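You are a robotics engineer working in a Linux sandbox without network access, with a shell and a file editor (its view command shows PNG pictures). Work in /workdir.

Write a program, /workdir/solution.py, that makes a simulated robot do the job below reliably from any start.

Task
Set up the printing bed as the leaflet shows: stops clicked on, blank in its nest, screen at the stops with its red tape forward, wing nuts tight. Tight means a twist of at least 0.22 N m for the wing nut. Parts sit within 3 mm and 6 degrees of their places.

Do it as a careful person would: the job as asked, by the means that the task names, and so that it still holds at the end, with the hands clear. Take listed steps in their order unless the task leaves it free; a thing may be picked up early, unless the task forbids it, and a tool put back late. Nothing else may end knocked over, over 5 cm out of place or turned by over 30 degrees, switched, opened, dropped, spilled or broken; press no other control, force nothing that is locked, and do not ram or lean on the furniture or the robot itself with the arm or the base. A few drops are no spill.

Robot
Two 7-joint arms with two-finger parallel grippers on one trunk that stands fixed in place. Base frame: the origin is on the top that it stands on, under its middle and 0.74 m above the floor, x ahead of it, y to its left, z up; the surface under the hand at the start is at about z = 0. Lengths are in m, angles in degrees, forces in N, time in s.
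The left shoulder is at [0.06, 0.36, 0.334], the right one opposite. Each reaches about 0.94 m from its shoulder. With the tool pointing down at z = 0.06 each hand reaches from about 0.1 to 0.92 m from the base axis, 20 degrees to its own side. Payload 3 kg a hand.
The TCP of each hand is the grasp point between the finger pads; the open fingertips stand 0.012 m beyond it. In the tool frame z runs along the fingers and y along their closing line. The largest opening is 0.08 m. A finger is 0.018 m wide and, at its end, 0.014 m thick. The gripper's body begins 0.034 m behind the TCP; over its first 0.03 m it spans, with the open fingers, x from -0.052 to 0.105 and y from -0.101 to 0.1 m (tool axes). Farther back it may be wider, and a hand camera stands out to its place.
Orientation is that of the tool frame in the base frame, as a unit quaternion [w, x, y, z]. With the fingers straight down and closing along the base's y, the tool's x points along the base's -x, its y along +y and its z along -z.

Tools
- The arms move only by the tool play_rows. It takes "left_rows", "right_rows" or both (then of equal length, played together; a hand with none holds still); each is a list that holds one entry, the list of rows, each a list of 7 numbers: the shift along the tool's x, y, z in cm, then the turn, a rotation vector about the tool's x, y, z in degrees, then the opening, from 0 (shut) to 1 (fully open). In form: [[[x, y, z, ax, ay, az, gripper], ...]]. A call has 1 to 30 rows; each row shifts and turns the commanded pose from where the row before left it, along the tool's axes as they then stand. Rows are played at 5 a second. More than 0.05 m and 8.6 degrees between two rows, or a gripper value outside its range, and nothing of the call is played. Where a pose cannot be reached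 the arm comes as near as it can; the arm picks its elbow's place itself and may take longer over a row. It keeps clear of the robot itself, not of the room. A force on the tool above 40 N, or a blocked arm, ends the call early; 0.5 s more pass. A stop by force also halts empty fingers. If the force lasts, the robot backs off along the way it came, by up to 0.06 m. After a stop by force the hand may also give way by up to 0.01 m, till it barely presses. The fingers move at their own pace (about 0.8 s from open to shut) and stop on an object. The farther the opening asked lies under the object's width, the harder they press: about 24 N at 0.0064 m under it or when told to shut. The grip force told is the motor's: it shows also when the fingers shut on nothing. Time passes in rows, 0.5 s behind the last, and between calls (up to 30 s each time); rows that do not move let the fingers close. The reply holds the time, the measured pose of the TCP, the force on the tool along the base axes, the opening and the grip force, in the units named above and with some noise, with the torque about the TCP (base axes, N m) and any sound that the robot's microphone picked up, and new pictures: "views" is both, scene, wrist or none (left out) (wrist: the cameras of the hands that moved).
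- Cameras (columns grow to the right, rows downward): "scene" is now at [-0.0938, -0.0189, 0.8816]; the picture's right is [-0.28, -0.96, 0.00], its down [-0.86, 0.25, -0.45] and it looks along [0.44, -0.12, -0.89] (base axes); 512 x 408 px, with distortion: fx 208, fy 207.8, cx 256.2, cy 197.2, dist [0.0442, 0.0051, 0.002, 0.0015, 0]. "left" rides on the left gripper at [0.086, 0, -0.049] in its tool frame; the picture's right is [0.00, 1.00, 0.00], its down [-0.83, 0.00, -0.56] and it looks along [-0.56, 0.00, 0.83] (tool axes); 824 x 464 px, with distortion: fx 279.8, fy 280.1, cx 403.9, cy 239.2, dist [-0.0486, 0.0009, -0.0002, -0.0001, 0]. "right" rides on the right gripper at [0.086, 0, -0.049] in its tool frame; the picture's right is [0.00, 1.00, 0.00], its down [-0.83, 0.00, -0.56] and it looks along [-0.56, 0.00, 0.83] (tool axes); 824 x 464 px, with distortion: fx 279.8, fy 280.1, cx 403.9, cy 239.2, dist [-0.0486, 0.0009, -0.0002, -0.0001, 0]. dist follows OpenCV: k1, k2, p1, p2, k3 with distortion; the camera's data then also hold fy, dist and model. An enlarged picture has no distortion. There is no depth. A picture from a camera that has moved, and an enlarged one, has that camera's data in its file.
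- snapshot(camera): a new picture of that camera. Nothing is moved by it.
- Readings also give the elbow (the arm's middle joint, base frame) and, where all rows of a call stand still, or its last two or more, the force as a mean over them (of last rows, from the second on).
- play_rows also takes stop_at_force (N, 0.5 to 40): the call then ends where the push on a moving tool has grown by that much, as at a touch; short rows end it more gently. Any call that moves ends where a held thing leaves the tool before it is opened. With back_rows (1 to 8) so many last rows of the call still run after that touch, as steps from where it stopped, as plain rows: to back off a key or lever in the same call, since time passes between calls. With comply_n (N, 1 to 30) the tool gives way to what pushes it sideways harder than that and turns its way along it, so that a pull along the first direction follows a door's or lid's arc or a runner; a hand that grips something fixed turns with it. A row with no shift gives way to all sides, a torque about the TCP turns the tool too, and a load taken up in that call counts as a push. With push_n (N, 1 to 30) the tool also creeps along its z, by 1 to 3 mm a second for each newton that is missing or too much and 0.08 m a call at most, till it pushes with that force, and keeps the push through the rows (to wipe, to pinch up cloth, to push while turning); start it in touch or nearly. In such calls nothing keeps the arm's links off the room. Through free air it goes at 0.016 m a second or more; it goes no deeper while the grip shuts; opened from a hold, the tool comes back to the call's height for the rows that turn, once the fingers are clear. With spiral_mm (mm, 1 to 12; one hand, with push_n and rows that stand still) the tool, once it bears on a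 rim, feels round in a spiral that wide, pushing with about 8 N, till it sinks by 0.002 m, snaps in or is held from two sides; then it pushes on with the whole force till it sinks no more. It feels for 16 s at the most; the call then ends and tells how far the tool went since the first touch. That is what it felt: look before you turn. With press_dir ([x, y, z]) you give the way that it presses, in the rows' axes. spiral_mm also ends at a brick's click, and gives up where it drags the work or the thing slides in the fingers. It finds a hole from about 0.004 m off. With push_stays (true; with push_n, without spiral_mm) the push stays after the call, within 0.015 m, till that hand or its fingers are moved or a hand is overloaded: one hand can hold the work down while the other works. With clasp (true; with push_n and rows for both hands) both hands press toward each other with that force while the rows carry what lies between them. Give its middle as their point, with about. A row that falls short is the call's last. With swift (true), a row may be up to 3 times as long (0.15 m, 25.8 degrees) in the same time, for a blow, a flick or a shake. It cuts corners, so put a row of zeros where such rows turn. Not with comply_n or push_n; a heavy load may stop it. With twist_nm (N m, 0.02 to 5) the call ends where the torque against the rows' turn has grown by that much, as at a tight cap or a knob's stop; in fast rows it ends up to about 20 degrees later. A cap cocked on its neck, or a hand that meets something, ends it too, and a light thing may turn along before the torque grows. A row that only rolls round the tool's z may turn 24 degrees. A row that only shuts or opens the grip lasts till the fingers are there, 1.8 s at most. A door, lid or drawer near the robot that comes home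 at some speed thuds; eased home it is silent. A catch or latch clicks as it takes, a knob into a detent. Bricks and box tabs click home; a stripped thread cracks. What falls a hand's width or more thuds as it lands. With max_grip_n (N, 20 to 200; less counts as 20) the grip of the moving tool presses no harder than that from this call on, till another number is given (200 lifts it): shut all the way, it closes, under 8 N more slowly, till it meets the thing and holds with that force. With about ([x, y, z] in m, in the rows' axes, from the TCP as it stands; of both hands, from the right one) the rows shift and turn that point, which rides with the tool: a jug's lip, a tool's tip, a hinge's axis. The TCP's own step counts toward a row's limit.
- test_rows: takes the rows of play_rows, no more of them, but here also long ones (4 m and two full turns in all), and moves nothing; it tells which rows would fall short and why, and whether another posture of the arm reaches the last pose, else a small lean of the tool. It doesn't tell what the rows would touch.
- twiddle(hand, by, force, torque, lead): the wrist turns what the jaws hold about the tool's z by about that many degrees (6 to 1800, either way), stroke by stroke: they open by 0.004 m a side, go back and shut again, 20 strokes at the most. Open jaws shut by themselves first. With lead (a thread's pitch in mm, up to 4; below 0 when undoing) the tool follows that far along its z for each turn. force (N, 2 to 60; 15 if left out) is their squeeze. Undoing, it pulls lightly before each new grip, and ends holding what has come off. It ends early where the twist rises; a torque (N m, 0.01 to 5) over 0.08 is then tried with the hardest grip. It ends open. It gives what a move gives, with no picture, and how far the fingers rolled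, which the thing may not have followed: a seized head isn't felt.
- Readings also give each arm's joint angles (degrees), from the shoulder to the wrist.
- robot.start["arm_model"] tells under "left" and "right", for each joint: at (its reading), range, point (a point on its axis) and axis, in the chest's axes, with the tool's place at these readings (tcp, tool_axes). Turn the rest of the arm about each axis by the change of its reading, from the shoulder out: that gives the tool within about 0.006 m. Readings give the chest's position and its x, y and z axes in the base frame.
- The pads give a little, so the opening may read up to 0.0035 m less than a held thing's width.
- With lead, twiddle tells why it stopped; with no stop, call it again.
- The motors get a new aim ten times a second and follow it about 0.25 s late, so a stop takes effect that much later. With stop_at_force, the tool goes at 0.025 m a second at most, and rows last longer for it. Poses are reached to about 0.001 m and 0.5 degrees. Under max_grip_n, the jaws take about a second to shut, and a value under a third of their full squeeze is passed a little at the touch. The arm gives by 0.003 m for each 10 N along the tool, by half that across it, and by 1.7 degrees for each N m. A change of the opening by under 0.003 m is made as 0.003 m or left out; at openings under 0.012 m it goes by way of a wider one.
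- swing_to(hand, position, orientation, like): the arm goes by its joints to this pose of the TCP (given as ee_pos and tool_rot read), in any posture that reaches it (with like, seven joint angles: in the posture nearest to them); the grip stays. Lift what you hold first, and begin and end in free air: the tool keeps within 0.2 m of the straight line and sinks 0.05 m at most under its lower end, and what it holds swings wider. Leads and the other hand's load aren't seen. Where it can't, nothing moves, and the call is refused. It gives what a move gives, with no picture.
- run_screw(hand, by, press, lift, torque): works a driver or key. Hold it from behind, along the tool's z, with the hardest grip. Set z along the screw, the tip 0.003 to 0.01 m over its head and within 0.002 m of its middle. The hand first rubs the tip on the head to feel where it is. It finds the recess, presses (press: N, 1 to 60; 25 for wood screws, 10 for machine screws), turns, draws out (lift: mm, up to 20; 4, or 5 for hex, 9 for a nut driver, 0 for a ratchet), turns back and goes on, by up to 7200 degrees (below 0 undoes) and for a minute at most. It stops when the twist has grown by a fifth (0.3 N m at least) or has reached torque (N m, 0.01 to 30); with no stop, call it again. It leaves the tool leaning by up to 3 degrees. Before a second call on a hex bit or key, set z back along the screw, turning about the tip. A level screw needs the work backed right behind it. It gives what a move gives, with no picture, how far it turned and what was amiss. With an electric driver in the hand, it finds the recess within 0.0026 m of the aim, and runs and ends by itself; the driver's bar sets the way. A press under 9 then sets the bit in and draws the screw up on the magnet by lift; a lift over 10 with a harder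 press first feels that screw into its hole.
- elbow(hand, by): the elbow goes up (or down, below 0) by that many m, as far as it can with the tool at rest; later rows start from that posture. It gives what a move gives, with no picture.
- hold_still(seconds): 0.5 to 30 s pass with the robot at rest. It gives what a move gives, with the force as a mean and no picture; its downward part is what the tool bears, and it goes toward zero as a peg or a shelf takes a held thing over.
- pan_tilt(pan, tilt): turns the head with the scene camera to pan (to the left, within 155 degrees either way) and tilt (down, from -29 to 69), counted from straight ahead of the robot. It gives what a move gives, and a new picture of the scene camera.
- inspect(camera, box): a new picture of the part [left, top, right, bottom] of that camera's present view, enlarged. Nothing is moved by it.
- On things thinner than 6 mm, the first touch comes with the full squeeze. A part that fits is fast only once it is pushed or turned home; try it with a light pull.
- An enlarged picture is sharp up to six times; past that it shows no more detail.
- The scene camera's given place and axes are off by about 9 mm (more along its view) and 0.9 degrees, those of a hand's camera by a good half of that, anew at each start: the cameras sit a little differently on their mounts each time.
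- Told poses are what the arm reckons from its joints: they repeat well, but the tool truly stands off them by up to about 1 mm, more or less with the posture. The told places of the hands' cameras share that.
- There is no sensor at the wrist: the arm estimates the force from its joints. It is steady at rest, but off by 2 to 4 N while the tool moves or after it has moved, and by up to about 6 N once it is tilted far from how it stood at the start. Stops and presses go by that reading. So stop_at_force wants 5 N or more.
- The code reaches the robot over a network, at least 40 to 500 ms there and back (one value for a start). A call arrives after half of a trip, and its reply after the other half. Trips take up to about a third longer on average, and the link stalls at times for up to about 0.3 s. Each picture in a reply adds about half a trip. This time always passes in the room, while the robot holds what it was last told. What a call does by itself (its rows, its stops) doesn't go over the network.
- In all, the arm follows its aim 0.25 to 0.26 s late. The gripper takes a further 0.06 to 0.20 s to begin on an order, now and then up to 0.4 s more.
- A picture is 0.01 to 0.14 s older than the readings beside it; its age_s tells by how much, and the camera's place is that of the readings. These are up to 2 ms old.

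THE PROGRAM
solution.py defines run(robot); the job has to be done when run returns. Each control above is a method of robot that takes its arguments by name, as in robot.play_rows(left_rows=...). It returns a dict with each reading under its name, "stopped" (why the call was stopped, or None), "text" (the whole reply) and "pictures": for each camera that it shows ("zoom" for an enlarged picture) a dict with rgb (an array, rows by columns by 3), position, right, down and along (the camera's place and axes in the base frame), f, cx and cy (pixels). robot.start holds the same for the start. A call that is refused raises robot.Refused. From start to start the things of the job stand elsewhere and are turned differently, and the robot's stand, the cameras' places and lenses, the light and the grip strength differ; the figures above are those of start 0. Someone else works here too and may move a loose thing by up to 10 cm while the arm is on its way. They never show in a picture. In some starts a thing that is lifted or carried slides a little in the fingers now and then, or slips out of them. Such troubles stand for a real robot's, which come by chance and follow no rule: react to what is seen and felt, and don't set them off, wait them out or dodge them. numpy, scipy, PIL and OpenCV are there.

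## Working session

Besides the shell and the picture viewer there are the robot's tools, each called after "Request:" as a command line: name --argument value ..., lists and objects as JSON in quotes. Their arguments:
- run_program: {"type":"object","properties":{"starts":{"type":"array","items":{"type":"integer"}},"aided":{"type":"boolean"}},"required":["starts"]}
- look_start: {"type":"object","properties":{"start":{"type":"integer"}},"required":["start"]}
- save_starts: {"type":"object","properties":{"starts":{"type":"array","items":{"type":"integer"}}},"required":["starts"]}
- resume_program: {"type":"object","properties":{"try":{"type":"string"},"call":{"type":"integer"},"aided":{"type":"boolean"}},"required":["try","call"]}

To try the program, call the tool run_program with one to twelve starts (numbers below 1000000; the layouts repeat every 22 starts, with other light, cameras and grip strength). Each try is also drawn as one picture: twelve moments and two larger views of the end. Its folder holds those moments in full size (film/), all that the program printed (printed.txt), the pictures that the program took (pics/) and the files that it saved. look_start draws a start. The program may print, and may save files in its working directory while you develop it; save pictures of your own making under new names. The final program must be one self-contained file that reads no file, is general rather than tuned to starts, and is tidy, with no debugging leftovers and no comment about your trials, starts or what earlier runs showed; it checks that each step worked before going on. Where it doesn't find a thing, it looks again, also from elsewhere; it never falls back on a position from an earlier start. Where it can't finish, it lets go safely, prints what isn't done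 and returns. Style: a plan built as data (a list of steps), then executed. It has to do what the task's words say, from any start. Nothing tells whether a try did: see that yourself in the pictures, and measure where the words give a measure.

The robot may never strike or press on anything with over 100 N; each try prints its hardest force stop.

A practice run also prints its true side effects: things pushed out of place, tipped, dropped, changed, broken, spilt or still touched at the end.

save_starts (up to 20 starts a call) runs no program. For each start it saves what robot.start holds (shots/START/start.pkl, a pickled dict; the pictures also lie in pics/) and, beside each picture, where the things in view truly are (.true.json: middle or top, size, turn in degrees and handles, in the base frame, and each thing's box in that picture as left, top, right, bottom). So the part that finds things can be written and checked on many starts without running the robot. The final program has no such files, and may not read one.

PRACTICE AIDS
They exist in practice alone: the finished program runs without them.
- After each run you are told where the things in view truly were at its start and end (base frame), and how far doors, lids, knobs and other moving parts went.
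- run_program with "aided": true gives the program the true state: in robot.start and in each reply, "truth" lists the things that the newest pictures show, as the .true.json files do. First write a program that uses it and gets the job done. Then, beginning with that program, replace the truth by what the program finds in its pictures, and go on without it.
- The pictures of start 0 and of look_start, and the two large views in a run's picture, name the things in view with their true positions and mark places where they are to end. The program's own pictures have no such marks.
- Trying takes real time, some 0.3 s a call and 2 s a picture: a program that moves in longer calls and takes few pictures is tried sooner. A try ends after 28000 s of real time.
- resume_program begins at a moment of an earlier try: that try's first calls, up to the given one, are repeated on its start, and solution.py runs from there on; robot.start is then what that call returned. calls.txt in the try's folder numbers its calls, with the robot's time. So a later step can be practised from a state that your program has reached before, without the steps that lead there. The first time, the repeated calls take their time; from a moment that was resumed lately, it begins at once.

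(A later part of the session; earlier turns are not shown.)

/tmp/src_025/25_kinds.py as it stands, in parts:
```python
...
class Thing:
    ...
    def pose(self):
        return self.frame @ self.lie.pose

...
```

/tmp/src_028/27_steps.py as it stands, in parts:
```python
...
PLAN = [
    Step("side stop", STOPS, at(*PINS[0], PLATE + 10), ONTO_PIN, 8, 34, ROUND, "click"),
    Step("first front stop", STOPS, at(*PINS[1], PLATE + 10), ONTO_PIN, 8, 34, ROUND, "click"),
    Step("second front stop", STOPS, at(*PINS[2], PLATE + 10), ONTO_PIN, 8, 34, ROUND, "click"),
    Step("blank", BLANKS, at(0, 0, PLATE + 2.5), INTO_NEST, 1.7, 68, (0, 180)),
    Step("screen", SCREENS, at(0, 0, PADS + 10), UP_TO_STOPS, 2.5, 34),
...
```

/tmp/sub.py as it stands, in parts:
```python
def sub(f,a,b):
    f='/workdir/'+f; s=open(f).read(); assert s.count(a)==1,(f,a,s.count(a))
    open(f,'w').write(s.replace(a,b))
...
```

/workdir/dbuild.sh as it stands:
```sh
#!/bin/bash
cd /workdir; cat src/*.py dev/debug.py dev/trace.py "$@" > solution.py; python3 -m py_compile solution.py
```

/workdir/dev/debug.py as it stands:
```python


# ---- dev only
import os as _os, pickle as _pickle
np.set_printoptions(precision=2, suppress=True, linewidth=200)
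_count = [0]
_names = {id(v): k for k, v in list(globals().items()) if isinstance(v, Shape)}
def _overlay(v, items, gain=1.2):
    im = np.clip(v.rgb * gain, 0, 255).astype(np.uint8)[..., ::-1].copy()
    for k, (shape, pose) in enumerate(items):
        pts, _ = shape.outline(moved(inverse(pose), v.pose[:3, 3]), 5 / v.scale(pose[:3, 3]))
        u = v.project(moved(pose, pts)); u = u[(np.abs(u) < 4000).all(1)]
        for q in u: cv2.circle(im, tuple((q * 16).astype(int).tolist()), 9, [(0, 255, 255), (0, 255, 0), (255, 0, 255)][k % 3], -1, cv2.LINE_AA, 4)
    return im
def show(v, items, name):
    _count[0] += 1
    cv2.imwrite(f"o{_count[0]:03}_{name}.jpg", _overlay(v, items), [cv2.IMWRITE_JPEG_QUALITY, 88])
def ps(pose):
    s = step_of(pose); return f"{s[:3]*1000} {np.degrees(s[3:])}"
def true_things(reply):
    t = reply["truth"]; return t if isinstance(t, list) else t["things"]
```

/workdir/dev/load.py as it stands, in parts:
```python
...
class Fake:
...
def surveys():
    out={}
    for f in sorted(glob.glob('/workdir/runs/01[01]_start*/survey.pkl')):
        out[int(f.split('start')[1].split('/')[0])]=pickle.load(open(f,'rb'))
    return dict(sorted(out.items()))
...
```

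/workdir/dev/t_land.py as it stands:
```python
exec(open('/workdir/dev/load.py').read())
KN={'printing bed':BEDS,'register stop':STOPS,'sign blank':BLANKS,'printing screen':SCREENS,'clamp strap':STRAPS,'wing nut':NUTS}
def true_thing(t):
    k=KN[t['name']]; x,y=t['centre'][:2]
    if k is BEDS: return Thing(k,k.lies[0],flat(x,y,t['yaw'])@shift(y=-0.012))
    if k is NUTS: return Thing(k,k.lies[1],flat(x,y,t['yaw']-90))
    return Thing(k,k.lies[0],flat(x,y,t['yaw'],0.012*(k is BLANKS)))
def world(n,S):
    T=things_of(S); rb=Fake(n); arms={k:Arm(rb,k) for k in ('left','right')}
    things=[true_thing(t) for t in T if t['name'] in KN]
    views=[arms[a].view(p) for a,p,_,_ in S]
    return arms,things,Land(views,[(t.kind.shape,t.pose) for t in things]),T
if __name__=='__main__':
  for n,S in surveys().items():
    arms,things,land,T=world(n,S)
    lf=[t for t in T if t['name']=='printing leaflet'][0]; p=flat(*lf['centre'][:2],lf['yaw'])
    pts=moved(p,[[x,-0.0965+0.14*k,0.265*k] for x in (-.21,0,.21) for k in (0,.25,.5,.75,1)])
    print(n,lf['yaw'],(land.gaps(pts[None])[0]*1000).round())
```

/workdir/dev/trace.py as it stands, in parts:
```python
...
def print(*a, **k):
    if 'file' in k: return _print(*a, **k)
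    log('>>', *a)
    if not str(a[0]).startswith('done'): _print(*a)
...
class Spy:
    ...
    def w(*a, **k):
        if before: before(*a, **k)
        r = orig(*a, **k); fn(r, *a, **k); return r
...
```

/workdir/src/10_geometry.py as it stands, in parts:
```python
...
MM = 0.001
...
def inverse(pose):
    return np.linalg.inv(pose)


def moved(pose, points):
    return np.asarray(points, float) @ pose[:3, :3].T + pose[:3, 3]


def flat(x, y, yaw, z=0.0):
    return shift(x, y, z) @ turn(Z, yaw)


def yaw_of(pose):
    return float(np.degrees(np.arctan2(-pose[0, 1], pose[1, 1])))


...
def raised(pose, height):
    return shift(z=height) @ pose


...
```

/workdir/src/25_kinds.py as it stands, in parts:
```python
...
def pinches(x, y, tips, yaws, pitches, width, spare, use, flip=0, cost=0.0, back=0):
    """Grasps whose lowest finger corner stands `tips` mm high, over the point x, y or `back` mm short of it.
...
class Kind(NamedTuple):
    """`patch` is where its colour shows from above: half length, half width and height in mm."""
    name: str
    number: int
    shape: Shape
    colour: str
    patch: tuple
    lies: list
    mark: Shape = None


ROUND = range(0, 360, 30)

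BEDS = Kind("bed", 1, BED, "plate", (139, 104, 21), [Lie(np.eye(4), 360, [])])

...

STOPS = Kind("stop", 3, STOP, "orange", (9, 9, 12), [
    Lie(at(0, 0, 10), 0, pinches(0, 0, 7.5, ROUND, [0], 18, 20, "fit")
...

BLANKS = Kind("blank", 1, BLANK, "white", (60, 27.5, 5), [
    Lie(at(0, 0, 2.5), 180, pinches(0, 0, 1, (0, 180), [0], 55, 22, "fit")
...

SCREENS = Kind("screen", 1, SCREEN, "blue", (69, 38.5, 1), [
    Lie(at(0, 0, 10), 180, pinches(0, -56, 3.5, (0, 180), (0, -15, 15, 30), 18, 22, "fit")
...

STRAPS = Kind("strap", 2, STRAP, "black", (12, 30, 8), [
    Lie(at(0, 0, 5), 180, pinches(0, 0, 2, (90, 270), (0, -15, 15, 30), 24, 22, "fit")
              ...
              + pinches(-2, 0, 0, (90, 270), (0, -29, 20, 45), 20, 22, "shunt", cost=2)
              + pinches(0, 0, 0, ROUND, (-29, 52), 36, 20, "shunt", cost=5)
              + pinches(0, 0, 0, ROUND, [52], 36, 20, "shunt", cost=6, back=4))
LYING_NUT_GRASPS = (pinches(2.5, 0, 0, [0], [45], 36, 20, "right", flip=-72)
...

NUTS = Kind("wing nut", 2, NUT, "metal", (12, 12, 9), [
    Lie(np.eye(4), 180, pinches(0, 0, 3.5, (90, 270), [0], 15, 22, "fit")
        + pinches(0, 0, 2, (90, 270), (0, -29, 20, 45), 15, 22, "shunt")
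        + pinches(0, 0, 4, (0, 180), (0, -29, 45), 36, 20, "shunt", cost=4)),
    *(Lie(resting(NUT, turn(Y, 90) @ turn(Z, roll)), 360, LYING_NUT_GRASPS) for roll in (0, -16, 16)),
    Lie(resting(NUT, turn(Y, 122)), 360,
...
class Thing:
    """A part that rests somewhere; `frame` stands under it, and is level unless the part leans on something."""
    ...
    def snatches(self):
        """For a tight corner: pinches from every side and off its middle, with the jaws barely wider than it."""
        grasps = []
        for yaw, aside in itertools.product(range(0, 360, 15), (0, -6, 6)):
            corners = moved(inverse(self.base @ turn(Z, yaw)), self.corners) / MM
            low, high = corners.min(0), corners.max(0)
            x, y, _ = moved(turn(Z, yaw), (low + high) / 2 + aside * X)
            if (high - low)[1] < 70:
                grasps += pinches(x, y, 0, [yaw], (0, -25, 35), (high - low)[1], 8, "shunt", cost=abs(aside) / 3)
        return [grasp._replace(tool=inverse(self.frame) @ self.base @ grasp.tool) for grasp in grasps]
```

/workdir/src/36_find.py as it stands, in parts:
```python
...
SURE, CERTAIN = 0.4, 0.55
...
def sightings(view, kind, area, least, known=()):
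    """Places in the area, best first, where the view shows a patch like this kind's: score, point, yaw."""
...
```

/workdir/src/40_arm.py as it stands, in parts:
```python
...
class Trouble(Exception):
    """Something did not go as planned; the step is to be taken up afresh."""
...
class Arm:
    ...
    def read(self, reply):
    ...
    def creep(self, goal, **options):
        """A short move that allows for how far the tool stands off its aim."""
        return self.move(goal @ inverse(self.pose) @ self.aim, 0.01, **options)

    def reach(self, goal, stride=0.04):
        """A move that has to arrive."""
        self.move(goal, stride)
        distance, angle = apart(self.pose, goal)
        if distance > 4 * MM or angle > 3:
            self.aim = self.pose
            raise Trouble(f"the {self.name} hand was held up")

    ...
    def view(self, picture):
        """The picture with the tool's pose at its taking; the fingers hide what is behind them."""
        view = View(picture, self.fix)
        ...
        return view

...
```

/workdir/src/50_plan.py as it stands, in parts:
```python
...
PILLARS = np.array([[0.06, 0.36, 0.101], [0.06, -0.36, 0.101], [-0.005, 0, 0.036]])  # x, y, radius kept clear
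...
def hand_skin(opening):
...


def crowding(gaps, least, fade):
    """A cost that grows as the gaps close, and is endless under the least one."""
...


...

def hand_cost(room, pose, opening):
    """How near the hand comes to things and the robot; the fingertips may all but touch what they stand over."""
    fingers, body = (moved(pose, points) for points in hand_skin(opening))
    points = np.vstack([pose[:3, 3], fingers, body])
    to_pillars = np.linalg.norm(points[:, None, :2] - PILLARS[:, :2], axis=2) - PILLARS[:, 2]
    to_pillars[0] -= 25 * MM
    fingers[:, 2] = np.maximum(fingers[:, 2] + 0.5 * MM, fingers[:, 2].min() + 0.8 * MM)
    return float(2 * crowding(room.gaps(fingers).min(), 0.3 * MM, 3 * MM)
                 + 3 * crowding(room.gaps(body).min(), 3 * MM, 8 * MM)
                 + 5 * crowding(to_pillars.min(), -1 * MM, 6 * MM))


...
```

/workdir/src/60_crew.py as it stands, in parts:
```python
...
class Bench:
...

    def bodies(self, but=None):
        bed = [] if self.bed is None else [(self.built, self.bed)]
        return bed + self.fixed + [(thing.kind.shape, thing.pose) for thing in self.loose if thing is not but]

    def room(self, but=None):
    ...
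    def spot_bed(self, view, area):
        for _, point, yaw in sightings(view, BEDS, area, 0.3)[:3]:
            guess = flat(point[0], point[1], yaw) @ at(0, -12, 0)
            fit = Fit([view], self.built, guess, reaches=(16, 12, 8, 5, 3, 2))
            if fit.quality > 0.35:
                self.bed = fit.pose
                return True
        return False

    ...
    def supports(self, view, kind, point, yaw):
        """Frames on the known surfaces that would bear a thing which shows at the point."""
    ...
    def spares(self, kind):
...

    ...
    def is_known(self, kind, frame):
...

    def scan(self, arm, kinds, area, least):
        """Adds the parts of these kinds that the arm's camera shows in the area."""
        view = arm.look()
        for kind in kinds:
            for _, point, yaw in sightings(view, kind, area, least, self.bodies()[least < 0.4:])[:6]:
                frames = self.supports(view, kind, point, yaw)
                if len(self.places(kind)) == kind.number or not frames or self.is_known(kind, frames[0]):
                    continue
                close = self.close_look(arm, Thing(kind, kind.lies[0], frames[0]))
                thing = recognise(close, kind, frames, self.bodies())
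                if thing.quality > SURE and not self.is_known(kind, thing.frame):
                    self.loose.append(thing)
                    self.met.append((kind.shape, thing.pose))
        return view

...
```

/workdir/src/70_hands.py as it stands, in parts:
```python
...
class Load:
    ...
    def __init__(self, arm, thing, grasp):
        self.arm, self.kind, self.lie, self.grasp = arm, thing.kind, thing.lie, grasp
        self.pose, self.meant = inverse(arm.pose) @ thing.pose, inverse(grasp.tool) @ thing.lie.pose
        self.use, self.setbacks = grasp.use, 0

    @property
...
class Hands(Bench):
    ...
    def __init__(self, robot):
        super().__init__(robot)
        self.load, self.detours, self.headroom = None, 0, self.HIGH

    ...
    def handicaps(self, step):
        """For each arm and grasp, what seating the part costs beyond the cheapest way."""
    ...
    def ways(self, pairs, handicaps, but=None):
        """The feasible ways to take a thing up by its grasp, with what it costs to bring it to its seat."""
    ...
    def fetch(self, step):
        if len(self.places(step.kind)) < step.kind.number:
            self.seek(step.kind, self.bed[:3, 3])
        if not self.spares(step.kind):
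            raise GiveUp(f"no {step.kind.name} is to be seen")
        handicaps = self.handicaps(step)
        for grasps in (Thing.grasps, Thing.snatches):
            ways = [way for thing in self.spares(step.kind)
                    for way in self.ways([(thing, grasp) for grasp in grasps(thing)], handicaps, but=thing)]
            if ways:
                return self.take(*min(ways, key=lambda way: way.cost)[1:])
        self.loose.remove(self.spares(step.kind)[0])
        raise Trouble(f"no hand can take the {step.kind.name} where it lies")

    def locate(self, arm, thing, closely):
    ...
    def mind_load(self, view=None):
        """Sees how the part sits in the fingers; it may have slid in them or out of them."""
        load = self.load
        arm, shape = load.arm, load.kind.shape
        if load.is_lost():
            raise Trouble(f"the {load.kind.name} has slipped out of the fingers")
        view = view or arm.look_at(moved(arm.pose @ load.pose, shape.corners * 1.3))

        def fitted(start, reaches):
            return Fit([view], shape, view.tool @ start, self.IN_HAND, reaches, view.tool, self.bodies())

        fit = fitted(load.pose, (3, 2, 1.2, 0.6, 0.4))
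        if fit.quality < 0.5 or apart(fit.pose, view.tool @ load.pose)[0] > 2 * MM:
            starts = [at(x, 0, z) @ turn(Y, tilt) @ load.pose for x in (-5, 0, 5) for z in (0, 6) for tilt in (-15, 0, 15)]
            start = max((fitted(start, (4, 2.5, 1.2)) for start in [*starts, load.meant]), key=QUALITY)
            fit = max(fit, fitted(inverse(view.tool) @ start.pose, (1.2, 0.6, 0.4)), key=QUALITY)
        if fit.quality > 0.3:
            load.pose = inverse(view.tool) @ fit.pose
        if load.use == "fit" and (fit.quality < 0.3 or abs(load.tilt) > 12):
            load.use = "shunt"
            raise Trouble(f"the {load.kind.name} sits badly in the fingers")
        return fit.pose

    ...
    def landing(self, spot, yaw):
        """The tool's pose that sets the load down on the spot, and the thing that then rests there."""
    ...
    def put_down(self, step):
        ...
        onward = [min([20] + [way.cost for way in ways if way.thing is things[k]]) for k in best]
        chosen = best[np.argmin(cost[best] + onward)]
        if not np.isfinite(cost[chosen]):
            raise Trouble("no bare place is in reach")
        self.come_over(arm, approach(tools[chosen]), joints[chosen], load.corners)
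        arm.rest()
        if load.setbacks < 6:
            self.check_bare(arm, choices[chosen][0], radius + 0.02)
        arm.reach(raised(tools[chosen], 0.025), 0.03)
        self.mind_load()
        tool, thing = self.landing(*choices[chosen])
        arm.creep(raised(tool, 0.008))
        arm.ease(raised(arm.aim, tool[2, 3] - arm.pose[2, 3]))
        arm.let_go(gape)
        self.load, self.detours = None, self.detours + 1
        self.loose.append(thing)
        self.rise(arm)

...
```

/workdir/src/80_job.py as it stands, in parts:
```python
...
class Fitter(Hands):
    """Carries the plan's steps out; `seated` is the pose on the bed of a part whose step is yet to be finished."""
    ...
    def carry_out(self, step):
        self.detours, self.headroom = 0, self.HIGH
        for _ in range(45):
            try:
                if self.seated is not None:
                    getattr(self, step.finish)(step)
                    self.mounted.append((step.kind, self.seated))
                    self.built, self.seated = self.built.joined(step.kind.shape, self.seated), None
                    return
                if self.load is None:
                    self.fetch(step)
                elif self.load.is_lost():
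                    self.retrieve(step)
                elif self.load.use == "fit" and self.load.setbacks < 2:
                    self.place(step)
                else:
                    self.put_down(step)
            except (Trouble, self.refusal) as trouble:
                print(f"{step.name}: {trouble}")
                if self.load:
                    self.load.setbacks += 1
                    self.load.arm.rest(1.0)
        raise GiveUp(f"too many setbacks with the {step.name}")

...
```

View /workdir/runs/033_start9/o077_trouble.jpg

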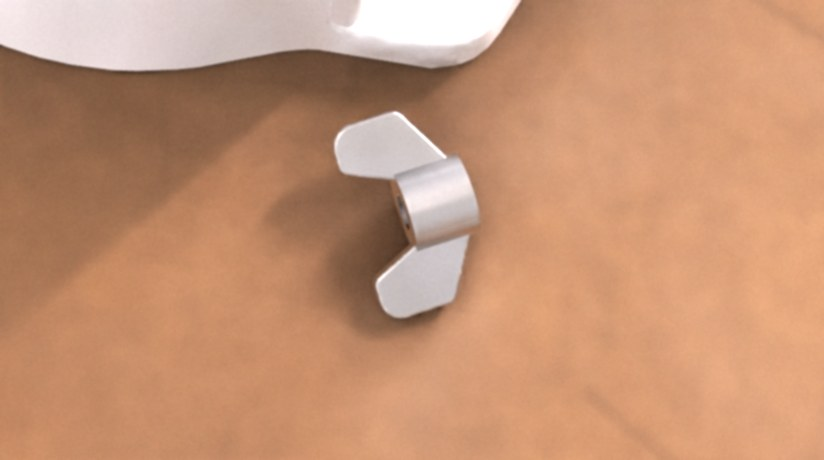

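```bash
cd /workdir; cat > /tmp/e1.py <<'EOF'
exec(open('/tmp/sub.py').read())
# masks: neither the block nor strange patches hide a part
sub('src/60_crew.py','''    def bodies(self, but=None):
        bed = [] if self.bed is None else [(self.built, self.bed)]
        return bed + self.fixed + [(thing.kind.shape, thing.pose) for thing in self.loose if thing is not but]
''','''    def parts(self, but=None):
        bed = [] if self.bed is None else [(self.built, self.bed)]
        return bed + [(thing.kind.shape, thing.pose) for thing in self.loose if thing is not but]

    def bodies(self, but=None):
        return self.parts(but) + self.fixed
''')
sub('src/60_crew.py','''            for _, point, yaw in sightings(view, kind, area, least, self.bodies()[least < 0.4:])[:6]:
                frames = self.supports(view, kind, point, yaw)
''','''            for _, point, yaw in sightings(view, kind, area, least, self.parts()[least < 0.4:])[:6]:
                frames = [frame for frame in self.supports(view, kind, point, yaw) if to_pillars(frame[:3, 3]) > -5 * MM]
''')
sub('src/60_crew.py','''                if thing.quality > SURE and not self.is_known(kind, thing.frame):''',
'''                if thing.quality > (kind.sure if least > 0.1 else SURE) and not self.is_known(kind, thing.frame):''')
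sub('src/50_plan.py','''def hand_cost(room, pose, opening):
    """How near the hand comes to things and the robot; the fingertips may all but touch what they stand over."""
    fingers, body = (moved(pose, points) for points in hand_skin(opening))
    points = np.vstack([pose[:3, 3], fingers, body])
    to_pillars = np.linalg.norm(points[:, None, :2] - PILLARS[:, :2], axis=2) - PILLARS[:, 2]
    to_pillars[0] -= 25 * MM
''','''def to_pillars(points):
    return (np.linalg.norm(points[..., None, :2] - PILLARS[:, :2], axis=-1) - PILLARS[:, 2]).min()


def hand_cost(room, pose, opening):
    """How near the hand comes to things and the robot; the fingertips may all but touch what they stand over."""
    fingers, body = (moved(pose, points) for points in hand_skin(opening))
    to_robot = min(to_pillars(pose[:3, 3]) - 25 * MM, to_pillars(fingers), to_pillars(body))
''')
sub('src/50_plan.py','5 * crowding(to_pillars.min(), -1 * MM, 6 * MM))','5 * crowding(to_robot, -1 * MM, 6 * MM))')
sub('src/25_kinds.py','''    """`patch` is where its colour shows from above: half length, half width and height in mm."""''',
'''    """`patch` is where its colour shows from above: half length, half width and height in mm.

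    Its edges have to show with the quality `sure`; `mark` is what tells it from its half-turned twin.
    """''')
sub('src/25_kinds.py','''    patch: tuple
    lies: list''','''    patch: tuple
    sure: float
    lies: list''')
sub('src/25_kinds.py','(139, 104, 21), [','(139, 104, 21), 0.35, [')
sub('src/25_kinds.py','"orange", (9, 9, 12), [','"orange", (9, 9, 12), 0.4, [')
sub('src/25_kinds.py','"white", (60, 27.5, 5), [','"white", (60, 27.5, 5), 0.55, [')
sub('src/25_kinds.py','"blue", (69, 38.5, 1), [','"blue", (69, 38.5, 1), 0.4, [')
sub('src/25_kinds.py','"black", (12, 30, 8), [','"black", (12, 30, 8), 0.45, [')
sub('src/25_kinds.py','"metal", (12, 12, 9), [','"metal", (12, 12, 9), 0.4, [')
sub('src/60_crew.py','if fit.quality > 0.35:\n                self.bed = fit.pose','if fit.quality > BEDS.sure:\n                self.bed = fit.pose')
sub('src/25_kinds.py','''              + pinches(0, 0, 0, ROUND, (-29, 52), 36, 20, "shunt", cost=5)
              + pinches(0, 0, 0, ROUND, [52], 36, 20, "shunt", cost=6, back=4))''',
'''              + pinches(0, 0, 0, (0, 90, 180, 270), [52], 36, 20, "shunt", cost=3)
              + pinches(0, 0, 0, range(15, 360, 30), (-29, 52), 36, 20, "shunt", cost=5.5)
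              + pinches(0, 0, 0, ROUND, (-29, 52), 36, 20, "shunt", cost=5.5)
              + pinches(0, 0, 0, ROUND, [52], 36, 20, "shunt", cost=10, back=4))''')
sub('src/25_kinds.py','''        for yaw, aside in itertools.product(range(0, 360, 15), (0, -6, 6)):''','''        for yaw, aside in itertools.product(range(0, 360, 15), (0, -6, 6, -12, 12)):''')
sub('src/25_kinds.py','''            if (high - low)[1] < 70:
                grasps += pinches(x, y, 0, [yaw], (0, -25, 35), (high - low)[1], 8, "shunt", cost=abs(aside) / 3)''',
'''            if (high - low)[1] < 70 and abs(aside) < (high - low)[0] / 2:
                grasps += pinches(x, y, 0, [yaw], (0, -25, 35, 52), (high - low)[1], 8, "shunt", cost=abs(aside))''')
# a load that does not show well is lowered by feel all the way
sub('src/70_hands.py','''        self.use, self.setbacks = grasp.use, 0
''','''        self.use, self.setbacks, self.shows = grasp.use, 0, True
''')
sub('src/70_hands.py','''        if fit.quality > 0.3:
            load.pose = inverse(view.tool) @ fit.pose
        if load.use == "fit" and (fit.quality < 0.3 or abs(load.tilt) > 12):''','''        load.shows = fit.quality > 0.3
        if load.shows:
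            load.pose = inverse(view.tool) @ fit.pose
        if load.use == "fit" and (not load.shows or abs(load.tilt) > 12):''')
sub('src/70_hands.py','''        arm.reach(raised(tools[chosen], 0.025), 0.03)
        self.mind_load()
        tool, thing = self.landing(*choices[chosen])
        arm.creep(raised(tool, 0.008))
''','''        arm.reach(raised(tools[chosen], 0.035), 0.03)
        self.mind_load()
        tool, thing = self.landing(*choices[chosen])
        arm.creep(raised(tool, 0.008 if load.shows else 0.03))
''')
sub('src/70_hands.py','''        self.loose.remove(self.spares(step.kind)[0])
        raise Trouble(f"no hand can take the {step.kind.name} where it lies")''','''        self.loose.remove(self.spares(step.kind)[0])
        self.misses += 1
        raise (GiveUp if self.misses > 5 else Trouble)(f"no hand can take the {step.kind.name} where it lies")''')
sub('src/70_hands.py','self.load, self.detours, self.headroom = None, 0, self.HIGH','self.load, self.detours, self.misses, self.headroom = None, 0, 0, self.HIGH')
sub('src/80_job.py','self.detours, self.headroom = 0, self.HIGH','self.detours, self.misses, self.headroom = 0, 0, self.HIGH')
EOF
python3 /tmp/e1.py && cat > /tmp/t9.py <<'EOF'
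__name__='x'
exec(open('/workdir/dev/t_land.py').read())
Ss=surveys(); n=9
rb=Fake(n); b=Fitter(rb); b.skilled=b.arms
arms,things,land,T=world(n,Ss[n]); b.land=land; b.bed=[t for t in things if t.kind is BEDS][0].frame
H=b.handicaps(PLAN[-1])
for x,y,yaw in ((122.3,-251,163),(94,-253,-27.3),(98,-219,-71),(226,-490,51),(150,-290,20),(160,-310,80),(170,-400,0),(120,-455,40)):
    t=Thing(NUTS,NUTS.lies[1],flat(x*MM,y*MM,yaw)); b.loose=[t]
    for gs in (Thing.grasps,Thing.snatches):
        t0=time.time(); ways=sorted(b.ways([(t,g) for g in gs(t)],H,but=t),key=lambda w:w.cost)
        print((x,y,round(np.hypot(x-60,y+360))),gs.__name__,len(ways),round(time.time()-t0,1),[(w.arm.name[0],w.grasp.use,round(w.cost,1),round(w.grasp.cost,1),round(yaw_of(w.grasp.tool)),w.grasp.pitch,(w.grasp.tool[:2,3]*1000).round().tolist()) for w in ways[:3]])
        if ways: break
EOF
python3 /tmp/t9.py 2>&1 | sed 's/np.float64//g'
```

```text
(122.3, -251, 126) grasps 12 0.5 [('l', 'shunt', (22.2), 7.2, -105, 52, [-1.0, -4.0]), ('l', 'shunt', (23.4), 7.2, -120, 52, [-2.0, -3.0]), ('r', 'shunt', (25.3), 4.7, -90, 52, [-0.0, -4.0])]
(94, -253, 112) grasps 0 0.3 []
(94, -253, 112) snatches 4 1.6 [('l', 'shunt', (34.3), 13.7, 90, 52, [-0.0, 16.0]), ('r', 'shunt', (35.3), 13.7, 90, 52, [-0.0, 16.0]), ('l', 'shunt', (36.0), 13.7, 105, 52, [-3.0, 15.0])]
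(98, -219, 146) grasps 20 0.5 [('l', 'shunt', (15.8), 6.5, -45, -29, [1.0, -1.0]), ('l', 'shunt', (15.9), 6.5, -60, -29, [1.0, -1.0]), ('l', 'shunt', (16.9), 6.5, -30, -29, [1.0, -1.0])]
(226, -490, 211) grasps 41 0.7 [('r', 'shunt', (13.0), 3.5, -90, 45, [-2.0, -2.0]), ('r', 'shunt', (15.5), 4.7, -90, 52, [-0.0, -4.0]), ('r', 'shunt', (17.2), 3.0, 90, -29, [-2.0, 1.0])]
(150, -290, 114) grasps 0 0.4 []
(150, -290, 114) snatches 4 1.9 [('l', 'shunt', (29.2), 13.7, 30, 52, [16.0, 8.0]), ('l', 'shunt', (30.3), 13.7, 45, 52, [15.0, 11.0]), ('r', 'shunt', (32.7), 13.7, 30, 52, [16.0, 8.0])]
(160, -310, 112) grasps 0 0.3 []
(160, -310, 112) snatches 0 1.9 []
(170, -400, 117) grasps 0 0.3 []
(170, -400, 117) snatches 8 1.5 [('r', 'shunt', (26.3), 7.7, -30, 52, [11.0, -5.0]), ('r', 'shunt', (28.0), 7.7, -15, 52, [11.0, -2.0]), ('l', 'shunt', (28.9), 13.7, 15, 52, [16.0, 4.0])]
(120, -455, 112) grasps 0 0.2 []
(120, -455, 112) snatches 2 1.0 [('r', 'shunt', (32.5), 13.7, -90, 52, [-0.0, -16.0]), ('r', 'shunt', (32.9), 13.7, -105, 52, [-3.0, -15.0])]
```

```bash
cd /workdir; ./dbuild.sh
```

```text
(no output)
```

Request:
run_program --starts '[15,2,9,28,29,30,35,36,38,40,41,43]' --aided true

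```text
start 15: the program ran to its end; ended at 1242 s after 909 calls; force stops 0; side effects: none; picture: runs/034_start15/film.png
truly, at the start (base frame, m): printing bed middle [0.293, -0.158, 0.037], turned -174.0 degrees; sign blank middle [0.239, 0.046, 0.015], turned -56.0 degrees; printing screen middle [0.447, -0.428, 0.01], turned 67.0 degrees; clamp strap middle [0.496, -0.092, 0.005], turned -56.0 degrees; clamp strap middle [0.541, 0.18, 0.005], turned 92.0 degrees; register stop middle [0.357, 0.018, 0.01], turned 161.0 degrees; register stop middle [0.411, 0.106, 0.01], turned 129.0 degrees; register stop middle [0.434, 0.223, 0.01], turned -165.0 degrees; wing nut middle [0.309, -0.317, 0.008], turned -66.0 degrees; reflective tape roll middle [0.62, -0.55, 0.013], turned -180.0 degrees; printing leaflet middle [0.678, -0.186, 0.133], turned -90.0 degrees; reflective tape roll middle [0.7, -0.48, 0.013], turned -180.0 degrees; reflective tape roll middle [0.61, -0.67, 0.013], turned -180.0 degrees; reflective tape roll middle [0.72, -0.6, 0.013], turned -180.0 degrees
truly, at the end (base frame, m): printing bed middle [0.293, -0.158, 0.037], turned -175.0 degrees; printing screen middle [0.292, -0.147, 0.038], turned -175.0 degrees; clamp strap middle [0.24, -0.229, 0.053], turned -175.0 degrees; clamp strap middle [0.358, -0.218, 0.053], turned -174.0 degrees; register stop middle [0.396, -0.136, 0.031], turned 134.0 degrees; register stop middle [0.345, -0.066, 0.031], turned 44.0 degrees; register stop middle [0.225, -0.077, 0.031], turned 153.0 degrees; wing nut middle [0.359, -0.218, 0.068], turned -154.0 degrees; wing nut middle [0.24, -0.229, 0.068], turned 115.0 degrees
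first front stop: the stop is not where it was
first wing nut: the left hand was held up
second wing nut: the left hand was held up
second wing nut: the left hand has lost its hold
END real 2095

start 2: the program ran to its end; ended at 909 s after 850 calls; force stops 0; side effects: none; picture: runs/034_start2/film.png
truly, at the start (base frame, m): printing bed middle [0.334, -0.082, 0.037], turned 10.0 degrees; sign blank middle [0.257, 0.128, 0.015], turned -115.0 degrees; printing screen middle [0.394, -0.406, 0.01], turned 83.0 degrees; clamp strap middle [0.44, 0.137, 0.005], turned 17.0 degrees; clamp strap middle [0.526, 0.092, 0.005], turned -33.0 degrees; register stop middle [0.364, 0.082, 0.01], turned -88.0 degrees; register stop middle [0.373, 0.125, 0.01], turned -72.0 degrees; register stop middle [0.5, 0.262, 0.01], turned 144.0 degrees; wing nut middle [0.258, -0.298, 0.008], turned 109.0 degrees; wing nut middle [0.183, -0.356, 0.008], turned -7.0 degrees; printing leaflet middle [0.679, -0.08, 0.133], turned -90.0 degrees; reflective tape roll middle [0.62, -0.5, 0.013], turned -180.0 degrees; reflective tape roll middle [0.7, -0.43, 0.013], turned -180.0 degrees
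truly, at the end (base frame, m): printing bed middle [0.334, -0.082, 0.037], turned 10.0 degrees; printing screen middle [0.335, -0.094, 0.038], turned 10.0 degrees; clamp strap middle [0.263, -0.028, 0.053], turned 10.0 degrees; clamp strap middle [0.381, -0.007, 0.053], turned 10.0 degrees; register stop middle [0.29, -0.178, 0.031], turned -168.0 degrees; register stop middle [0.408, -0.157, 0.031], turned -121.0 degrees; register stop middle [0.233, -0.112, 0.031], turned 33.0 degrees; wing nut middle [0.263, -0.028, 0.068], turned -148.0 degrees; wing nut middle [0.381, -0.007, 0.068], turned -133.0 degrees
second wing nut: the wing nut lies otherwise than it seemed
END real 1648

start 9: the program ran to its end; ended at 1192 s after 821 calls; force stops 0; side effects: none; picture: runs/034_start9/film.png
truly, at the start (base frame, m): printing bed middle [0.401, -0.149, 0.037], turned 173.0 degrees; sign blank middle [0.256, 0.142, 0.015], turned -87.0 degrees; printing screen middle [0.387, -0.453, 0.01], turned -77.0 degrees; clamp strap middle [0.417, 0.272, 0.005], turned 14.0 degrees; clamp strap middle [0.494, 0.054, 0.005], turned 113.0 degrees; register stop middle [0.315, 0.085, 0.01], turned -137.0 degrees; register stop middle [0.408, 0.072, 0.01], turned -84.0 degrees; register stop middle [0.424, 0.168, 0.01], turned -173.0 degrees; wing nut middle [0.184, -0.267, 0.008], turned 120.0 degrees; wing nut middle [0.123, -0.252, 0.008], turned -106.0 degrees; printing leaflet middle [0.671, -0.087, 0.133], turned -88.0 degrees; reflective tape roll middle [0.62, -0.55, 0.013], turned 180.0 degrees; reflective tape roll middle [0.61, -0.67, 0.013], turned 180.0 degrees; reflective tape roll middle [0.7, -0.48, 0.013], turned 180.0 degrees
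truly, at the end (base frame, m): printing bed middle [0.396, -0.143, 0.037], turned 172.0 degrees; printing screen middle [0.397, -0.132, 0.038], turned 172.0 degrees; clamp strap middle [0.446, -0.217, 0.053], turned 172.0 degrees; clamp strap middle [0.327, -0.2, 0.053], turned 172.0 degrees; register stop middle [0.35, -0.049, 0.031], turned -146.0 degrees; register stop middle [0.468, -0.067, 0.031], turned -122.0 degrees; register stop middle [0.501, -0.147, 0.031], turned 88.0 degrees; wing nut middle [0.446, -0.217, 0.068], turned -168.0 degrees; wing nut middle [0.327, -0.2, 0.068], turned 161.0 degrees
first strap: the strap is not where it was
first wing nut: the wing nut is not where it was
second wing nut: the left hand would fall short
second wing nut: the wing nut lies otherwise than it seemed
END real 1900

start 28: the program ran to its end; ended at 1014 s after 872 calls; force stops 0; side effects: none; picture: runs/034_start28/film.png
truly, at the start (base frame, m): printing bed middle [0.414, -0.137, 0.037], turned -1.0 degrees; sign blank middle [0.264, 0.113, 0.015], turned -88.0 degrees; printing screen middle [0.404, -0.405, 0.01], turned 45.0 degrees; clamp strap middle [0.17, 0.093, 0.005], turned 149.0 degrees; clamp strap middle [0.519, 0.189, 0.005], turned -74.0 degrees; register stop middle [0.261, 0.005, 0.01], turned 31.0 degrees; register stop middle [0.368, 0.049, 0.01], turned -116.0 degrees; register stop middle [0.424, 0.263, 0.01], turned -55.0 degrees; wing nut middle [0.153, -0.231, 0.008], turned 146.0 degrees; reflective tape roll middle [0.62, -0.55, 0.013], turned -180.0 degrees; printing leaflet middle [0.679, -0.13, 0.133], turned -90.0 degrees; reflective tape roll middle [0.7, -0.48, 0.013], turned -180.0 degrees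; reflective tape roll middle [0.61, -0.67, 0.013], turned -180.0 degrees; reflective tape roll middle [0.72, -0.6, 0.013], turned -180.0 degrees; reflective tape roll middle [0.71, -0.72, 0.013], turned 180.0 degrees
truly, at the end (base frame, m): printing bed middle [0.414, -0.137, 0.037], turned -2.0 degrees; printing screen middle [0.413, -0.149, 0.038], turned -2.0 degrees; clamp strap middle [0.476, -0.073, 0.053], turned 0.0 degrees; clamp strap middle [0.356, -0.07, 0.053], turned -2.0 degrees; register stop middle [0.351, -0.222, 0.031], turned -7.0 degrees; register stop middle [0.309, -0.146, 0.031], turned -115.0 degrees; register stop middle [0.471, -0.226, 0.031], turned -145.0 degrees; wing nut middle [0.355, -0.07, 0.068], turned 112.0 degrees; wing nut middle [0.475, -0.073, 0.068], turned 114.0 degrees
first wing nut: the wing nut is not where it was
second wing nut: the wing nut lies otherwise than it seemed
second wing nut: the right hand has lost its hold
second wing nut: the wing nut sits badly in the fingers
second wing nut: the wing nut lies otherwise than it seemed
second wing nut: the wing nut sits badly in the fingers
second wing nut: the wing nut lies otherwise than it seemed
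END real 1893

start 29: the program ran to its end; ended at 1084 s after 865 calls; force stops 0; side effects: none; picture: runs/034_start29/film.png
truly, at the start (base frame, m): printing bed middle [0.428, -0.174, 0.037], turned -75.0 degrees; sign blank middle [0.238, 0.145, 0.015], turned -87.0 degrees; printing screen middle [0.392, -0.522, 0.01], turned -56.0 degrees; clamp strap middle [0.391, 0.312, 0.005], turned 157.0 degrees; clamp strap middle [0.48, 0.075, 0.005], turned -144.0 degrees; register stop middle [0.308, 0.026, 0.01], turned -159.0 degrees; register stop middle [0.232, 0.05, 0.01], turned -164.0 degrees; register stop middle [0.458, 0.158, 0.01], turned -117.0 degrees; wing nut middle [0.222, -0.263, 0.008], turned -50.0 degrees; printing leaflet middle [0.679, -0.13, 0.133], turned -90.0 degrees; reflective tape roll middle [0.62, -0.55, 0.013], turned -180.0 degrees; reflective tape roll middle [0.61, -0.67, 0.013], turned -180.0 degrees; reflective tape roll middle [0.7, -0.48, 0.013], turned -180.0 degrees; reflective tape roll middle [0.72, -0.6, 0.013], turned -180.0 degrees; steel die middle [0.39, -0.84, 0.008], turned -87.0 degrees; steel die middle [0.285, -0.83, 0.008], turned -93.0 degrees
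truly, at the end (base frame, m): printing bed middle [0.425, -0.175, 0.037], turned -75.0 degrees; printing screen middle [0.413, -0.178, 0.038], turned -75.0 degrees; clamp strap middle [0.504, -0.215, 0.053], turned -76.0 degrees; clamp strap middle [0.473, -0.1, 0.053], turned -75.0 degrees; register stop middle [0.326, -0.14, 0.031], turned 156.0 degrees; register stop middle [0.358, -0.256, 0.031], turned -134.0 degrees; register stop middle [0.386, -0.077, 0.031], turned -95.0 degrees; wing nut middle [0.473, -0.1, 0.068], turned 157.0 degrees; wing nut middle [0.505, -0.216, 0.068], turned 128.0 degrees
first wing nut: the left hand has lost its hold
second wing nut: the wing nut lies otherwise than it seemed
END real 1870

start 30: the program ran to its end; ended at 955 s after 796 calls; force stops 0; side effects: none; picture: runs/034_start30/film.png
truly, at the start (base frame, m): printing bed middle [0.308, -0.117, 0.037], turned -169.0 degrees; sign blank middle [0.268, 0.155, 0.015], turned -113.0 degrees; printing screen middle [0.457, -0.446, 0.01], turned -63.0 degrees; clamp strap middle [0.492, 0.072, 0.005], turned 107.0 degrees; clamp strap middle [0.152, 0.061, 0.005], turned -85.0 degrees; register stop middle [0.497, -0.064, 0.01], turned -177.0 degrees; register stop middle [0.347, 0.068, 0.01], turned 115.0 degrees; register stop middle [0.478, 0.123, 0.01], turned 31.0 degrees; wing nut middle [0.285, -0.307, 0.008], turned -163.0 degrees; wing nut middle [0.411, -0.297, 0.008], turned -88.0 degrees; printing leaflet middle [0.679, -0.13, 0.133], turned -90.0 degrees; reflective tape roll middle [0.62, -0.55, 0.013], turned -180.0 degrees
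truly, at the end (base frame, m): printing bed middle [0.307, -0.113, 0.037], turned -169.0 degrees; printing screen middle [0.305, -0.101, 0.038], turned -169.0 degrees; clamp strap middle [0.379, -0.166, 0.053], turned -169.0 degrees; clamp strap middle [0.261, -0.189, 0.053], turned -170.0 degrees; register stop middle [0.407, -0.082, 0.031], turned 103.0 degrees; register stop middle [0.232, -0.04, 0.031], turned 65.0 degrees; register stop middle [0.349, -0.017, 0.031], turned 42.0 degrees; wing nut middle [0.378, -0.167, 0.068], turned -147.0 degrees; wing nut middle [0.26, -0.189, 0.068], turned -169.0 degrees
END real 1634

start 35: the program ran to its end; ended at 974 s after 820 calls; force stops 0; side effects: none; picture: runs/034_start35/film.png
truly, at the start (base frame, m): printing bed middle [0.332, -0.007, 0.037], turned -170.0 degrees; sign blank middle [0.193, 0.215, 0.015], turned -69.0 degrees; printing screen middle [0.481, -0.33, 0.01], turned 95.0 degrees; clamp strap middle [0.401, 0.302, 0.005], turned 26.0 degrees; clamp strap middle [0.346, 0.209, 0.005], turned -174.0 degrees; register stop middle [0.435, 0.171, 0.01], turned -62.0 degrees; register stop middle [0.481, 0.251, 0.01], turned 167.0 degrees; register stop middle [0.255, 0.369, 0.01], turned 149.0 degrees; wing nut middle [0.21, -0.219, 0.008], turned 30.0 degrees; wing nut middle [0.221, -0.292, 0.008], turned 95.0 degrees; printing leaflet middle [0.644, 0.046, 0.133], turned -82.0 degrees; reflective tape roll middle [0.62, -0.45, 0.013], turned -180.0 degrees; reflective tape roll middle [0.7, -0.38, 0.013], turned -180.0 degrees
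truly, at the end (base frame, m): printing bed middle [0.332, -0.007, 0.037], turned -170.0 degrees; printing screen middle [0.329, 0.004, 0.038], turned -170.0 degrees; clamp strap middle [0.284, -0.082, 0.053], turned -170.0 degrees; clamp strap middle [0.402, -0.062, 0.053], turned -170.0 degrees; register stop middle [0.432, 0.023, 0.031], turned -51.0 degrees; register stop middle [0.257, 0.068, 0.031], turned -124.0 degrees; register stop middle [0.375, 0.089, 0.031], turned 102.0 degrees; wing nut middle [0.284, -0.083, 0.068], turned 96.0 degrees; wing nut middle [0.402, -0.061, 0.068], turned -157.0 degrees
first wing nut: the wing nut is not where it was
first wing nut: the wing nut is not where it was
second wing nut: the wing nut lies otherwise than it seemed
second wing nut: the wing nut is not where it was
END real 1696

start 36: the program ran to its end; ended at 1054 s after 891 calls; force stops 0; side effects: none; picture: runs/034_start36/film.png
truly, at the start (base frame, m): printing bed middle [0.305, -0.08, 0.037], turned -90.0 degrees; sign blank middle [0.21, 0.147, 0.015], turned -118.0 degrees; printing screen middle [0.406, -0.383, 0.01], turned 90.0 degrees; clamp strap middle [0.245, 0.302, 0.005], turned 100.0 degrees; clamp strap middle [0.485, -0.005, 0.005], turned 163.0 degrees; register stop middle [0.327, 0.158, 0.01], turned -162.0 degrees; register stop middle [0.391, 0.115, 0.01], turned -178.0 degrees; register stop middle [0.462, 0.267, 0.01], turned 71.0 degrees; wing nut middle [0.289, -0.372, 0.008], turned -166.0 degrees; wing nut middle [0.269, -0.294, 0.008], turned -42.0 degrees; printing leaflet middle [0.627, -0.122, 0.133], turned -89.0 degrees; reflective tape roll middle [0.57, -0.5, 0.013], turned 180.0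 degrees; reflective tape roll middle [0.65, -0.43, 0.013], turned 180.0 degrees; reflective tape roll middle [0.67, -0.55, 0.013], turned 180.0 degrees; reflective tape roll middle [0.56, -0.62, 0.013], turned 180.0 degrees; reflective tape roll middle [0.66, -0.67, 0.013], turned 180.0 degrees
truly, at the end (base frame, m): printing bed middle [0.301, -0.08, 0.037], turned -91.0 degrees; printing screen middle [0.289, -0.079, 0.038], turned -90.0 degrees; clamp strap middle [0.368, -0.02, 0.053], turned -91.0 degrees; clamp strap middle [0.366, -0.14, 0.053], turned -91.0 degrees; register stop middle [0.214, -0.139, 0.031], turned 175.0 degrees; register stop middle [0.215, -0.019, 0.031], turned 121.0 degrees; register stop middle [0.29, 0.025, 0.031], turned 130.0 degrees; wing nut middle [0.368, -0.02, 0.068], turned 112.0 degrees; wing nut middle [0.367, -0.14, 0.068], turned 146.0 degrees
second wing nut: the left hand has lost its hold
END real 1819

start 38: the program ran to its end; ended at 1244 s after 1122 calls; force stops 0; side effects: none; picture: runs/034_start38/film.png
truly, at the start (base frame, m): printing bed middle [0.325, -0.021, 0.037], turned -172.0 degrees; sign blank middle [0.206, 0.221, 0.015], turned -78.0 degrees; printing screen middle [0.389, -0.316, 0.01], turned -85.0 degrees; clamp strap middle [0.339, 0.25, 0.005], turned -1.0 degrees; clamp strap middle [0.422, 0.28, 0.005], turned -77.0 degrees; register stop middle [0.42, 0.142, 0.01], turned 90.0 degrees; register stop middle [0.427, 0.215, 0.01], turned 62.0 degrees; register stop middle [0.53, 0.311, 0.01], turned 144.0 degrees; wing nut middle [0.126, -0.126, 0.008], turned -30.0 degrees; wing nut middle [0.289, -0.263, 0.008], turned -84.0 degrees; printing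 leaflet middle [0.613, 0.004, 0.133], turned -85.0 degrees; reflective tape roll middle [0.7, -0.38, 0.013], turned -180.0 degrees; reflective tape roll middle [0.62, -0.45, 0.013], turned -180.0 degrees; reflective tape roll middle [0.72, -0.5, 0.013], turned -180.0 degrees; reflective tape roll middle [0.61, -0.57, 0.013], turned -180.0 degrees
truly, at the end (base frame, m): printing bed middle [0.324, -0.021, 0.037], turned -173.0 degrees; printing screen middle [0.324, -0.009, 0.038], turned -173.0 degrees; clamp strap middle [0.274, -0.094, 0.053], turned -173.0 degrees; clamp strap middle [0.392, -0.079, 0.053], turned -172.0 degrees; register stop middle [0.427, 0.004, 0.031], turned 100.0 degrees; register stop middle [0.373, 0.072, 0.031], turned 72.0 degrees; register stop middle [0.254, 0.057, 0.031], turned 1.0 degrees; wing nut middle [0.273, -0.094, 0.068], turned -94.0 degrees; wing nut middle [0.392, -0.079, 0.068], turned -159.0 degrees
screen: the bed does not show well
screen: the bed does not show well
screen: the bed does not show well
screen: the bed does not show well
screen: the bed does not show well
screen: the bed does not show well
screen: the bed does not show well
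screen: the bed does not show well
screen: the bed does not show well
screen: the bed does not show well
screen: the bed does not show well
screen: the bed does not show well
screen: the bed does not show well
END real 2304

start 40: the program ran to its end; ended at 1116 s after 852 calls; force stops 0; side effects: none; picture: runs/034_start40/film.png
truly, at the start (base frame, m): printing bed middle [0.397, -0.093, 0.037], turned -93.0 degrees; sign blank middle [0.268, 0.182, 0.015], turned -95.0 degrees; printing screen middle [0.389, -0.431, 0.01], turned -107.0 degrees; clamp strap middle [0.479, 0.246, 0.005], turned 136.0 degrees; clamp strap middle [0.156, 0.165, 0.005], turned -122.0 degrees; register stop middle [0.447, 0.112, 0.01], turned 68.0 degrees; register stop middle [0.362, 0.184, 0.01], turned 170.0 degrees; register stop middle [0.524, 0.314, 0.01], turned 92.0 degrees; wing nut middle [0.353, -0.284, 0.008], turned 60.0 degrees; wing nut middle [0.241, -0.38, 0.008], turned -49.0 degrees; printing leaflet middle [0.671, -0.16, 0.133], turned -92.0 degrees; reflective tape roll middle [0.62, -0.5, 0.013], turned -180.0 degrees; reflective tape roll middle [0.7, -0.43, 0.013], turned -180.0 degrees; reflective tape roll middle [0.72, -0.55, 0.013], turned -180.0 degrees; reflective tape roll middle [0.61, -0.62, 0.013], turned -180.0 degrees
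truly, at the end (base frame, m): printing bed middle [0.396, -0.091, 0.037], turned -93.0 degrees; printing screen middle [0.384, -0.09, 0.038], turned -93.0 degrees; clamp strap middle [0.466, -0.034, 0.053], turned -93.0 degrees; clamp strap middle [0.46, -0.154, 0.053], turned -94.0 degrees; register stop middle [0.307, -0.146, 0.031], turned 65.0 degrees; register stop middle [0.39, 0.014, 0.031], turned 111.0 degrees; register stop middle [0.313, -0.027, 0.031], turned -62.0 degrees; wing nut middle [0.466, -0.035, 0.068], turned 108.0 degrees; wing nut middle [0.459, -0.154, 0.068], turned 138.0 degrees
side stop: the stop is not where it was
END real 1848

start 41: the program ran to its end; ended at 1157 s after 849 calls; force stops 0; side effects: none; picture: runs/034_start41/film.png
truly, at the start (base frame, m): printing bed middle [0.341, -0.179, 0.037], turned -1.0 degrees; sign blank middle [0.241, 0.158, 0.015], turned -122.0 degrees; printing screen middle [0.419, -0.456, 0.01], turned -175.0 degrees; clamp strap middle [0.535, 0.126, 0.005], turned 77.0 degrees; clamp strap middle [0.453, 0.024, 0.005], turned -100.0 degrees; register stop middle [0.307, -0.036, 0.01], turned -51.0 degrees; register stop middle [0.303, 0.057, 0.01], turned -47.0 degrees; register stop middle [0.427, 0.191, 0.01], turned -51.0 degrees; wing nut middle [0.356, -0.34, 0.008], turned 141.0 degrees; wing nut middle [0.268, -0.53, 0.008], turned 154.0 degrees; printing leaflet middle [0.663, -0.131, 0.133], turned -90.0 degrees; reflective tape roll middle [0.62, -0.55, 0.013], turned -180.0 degrees; reflective tape roll middle [0.61, -0.67, 0.013], turned -180.0 degrees
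truly, at the end (base frame, m): printing bed middle [0.34, -0.177, 0.037], turned -1.0 degrees; printing screen middle [0.339, -0.189, 0.038], turned 0.0 degrees; clamp strap middle [0.28, -0.111, 0.053], turned -1.0 degrees; clamp strap middle [0.4, -0.112, 0.053], turned -1.0 degrees; register stop middle [0.399, -0.264, 0.031], turned -81.0 degrees; register stop middle [0.279, -0.263, 0.031], turned -16.0 degrees; register stop middle [0.235, -0.188, 0.031], turned -139.0 degrees; wing nut middle [0.28, -0.11, 0.068], turned -159.0 degrees; wing nut middle [0.4, -0.111, 0.068], turned -158.0 degrees
side stop: the stop is not where it was
END real 1927

start 43: the program ran to its end; ended at 1008 s after 811 calls; force stops 0; side effects: none; picture: runs/034_start43/film.png
truly, at the start (base frame, m): printing bed middle [0.391, -0.039, 0.037], turned -9.0 degrees; sign blank middle [0.247, 0.231, 0.015], turned -79.0 degrees; printing screen middle [0.369, -0.383, 0.01], turned 179.0 degrees; clamp strap middle [0.466, 0.399, 0.005], turned -14.0 degrees; clamp strap middle [0.505, 0.142, 0.005], turned -46.0 degrees; register stop middle [0.452, 0.225, 0.01], turned -75.0 degrees; register stop middle [0.434, 0.155, 0.01], turned 147.0 degrees; register stop middle [0.392, 0.31, 0.01], turned 57.0 degrees; wing nut middle [0.256, -0.237, 0.008], turned -74.0 degrees; wing nut middle [0.327, -0.245, 0.008], turned 67.0 degrees; printing leaflet middle [0.669, 0.003, 0.133], turned -87.0 degrees; reflective tape roll middle [0.62, -0.45, 0.013], turned -180.0 degrees; reflective tape roll middle [0.7, -0.38, 0.013], turned -180.0 degrees; reflective tape roll middle [0.61, -0.57, 0.013], turned -180.0 degrees; reflective tape roll middle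 [0.72, -0.5, 0.013], turned -180.0 degrees; reflective tape roll middle [0.71, -0.62, 0.013], turned 180.0 degrees
truly, at the end (base frame, m): printing bed middle [0.39, -0.04, 0.037], turned -9.0 degrees; printing screen middle [0.388, -0.051, 0.038], turned -9.0 degrees; clamp strap middle [0.341, 0.035, 0.053], turned -9.0 degrees; clamp strap middle [0.459, 0.016, 0.053], turned -9.0 degrees; register stop middle [0.317, -0.116, 0.031], turned -114.0 degrees; register stop middle [0.285, -0.035, 0.031], turned 140.0 degrees; register stop middle [0.436, -0.135, 0.031], turned 47.0 degrees; wing nut middle [0.46, 0.016, 0.068], turned -169.0 degrees; wing nut middle [0.341, 0.035, 0.068], turned -169.0 degrees
END real 1770
```

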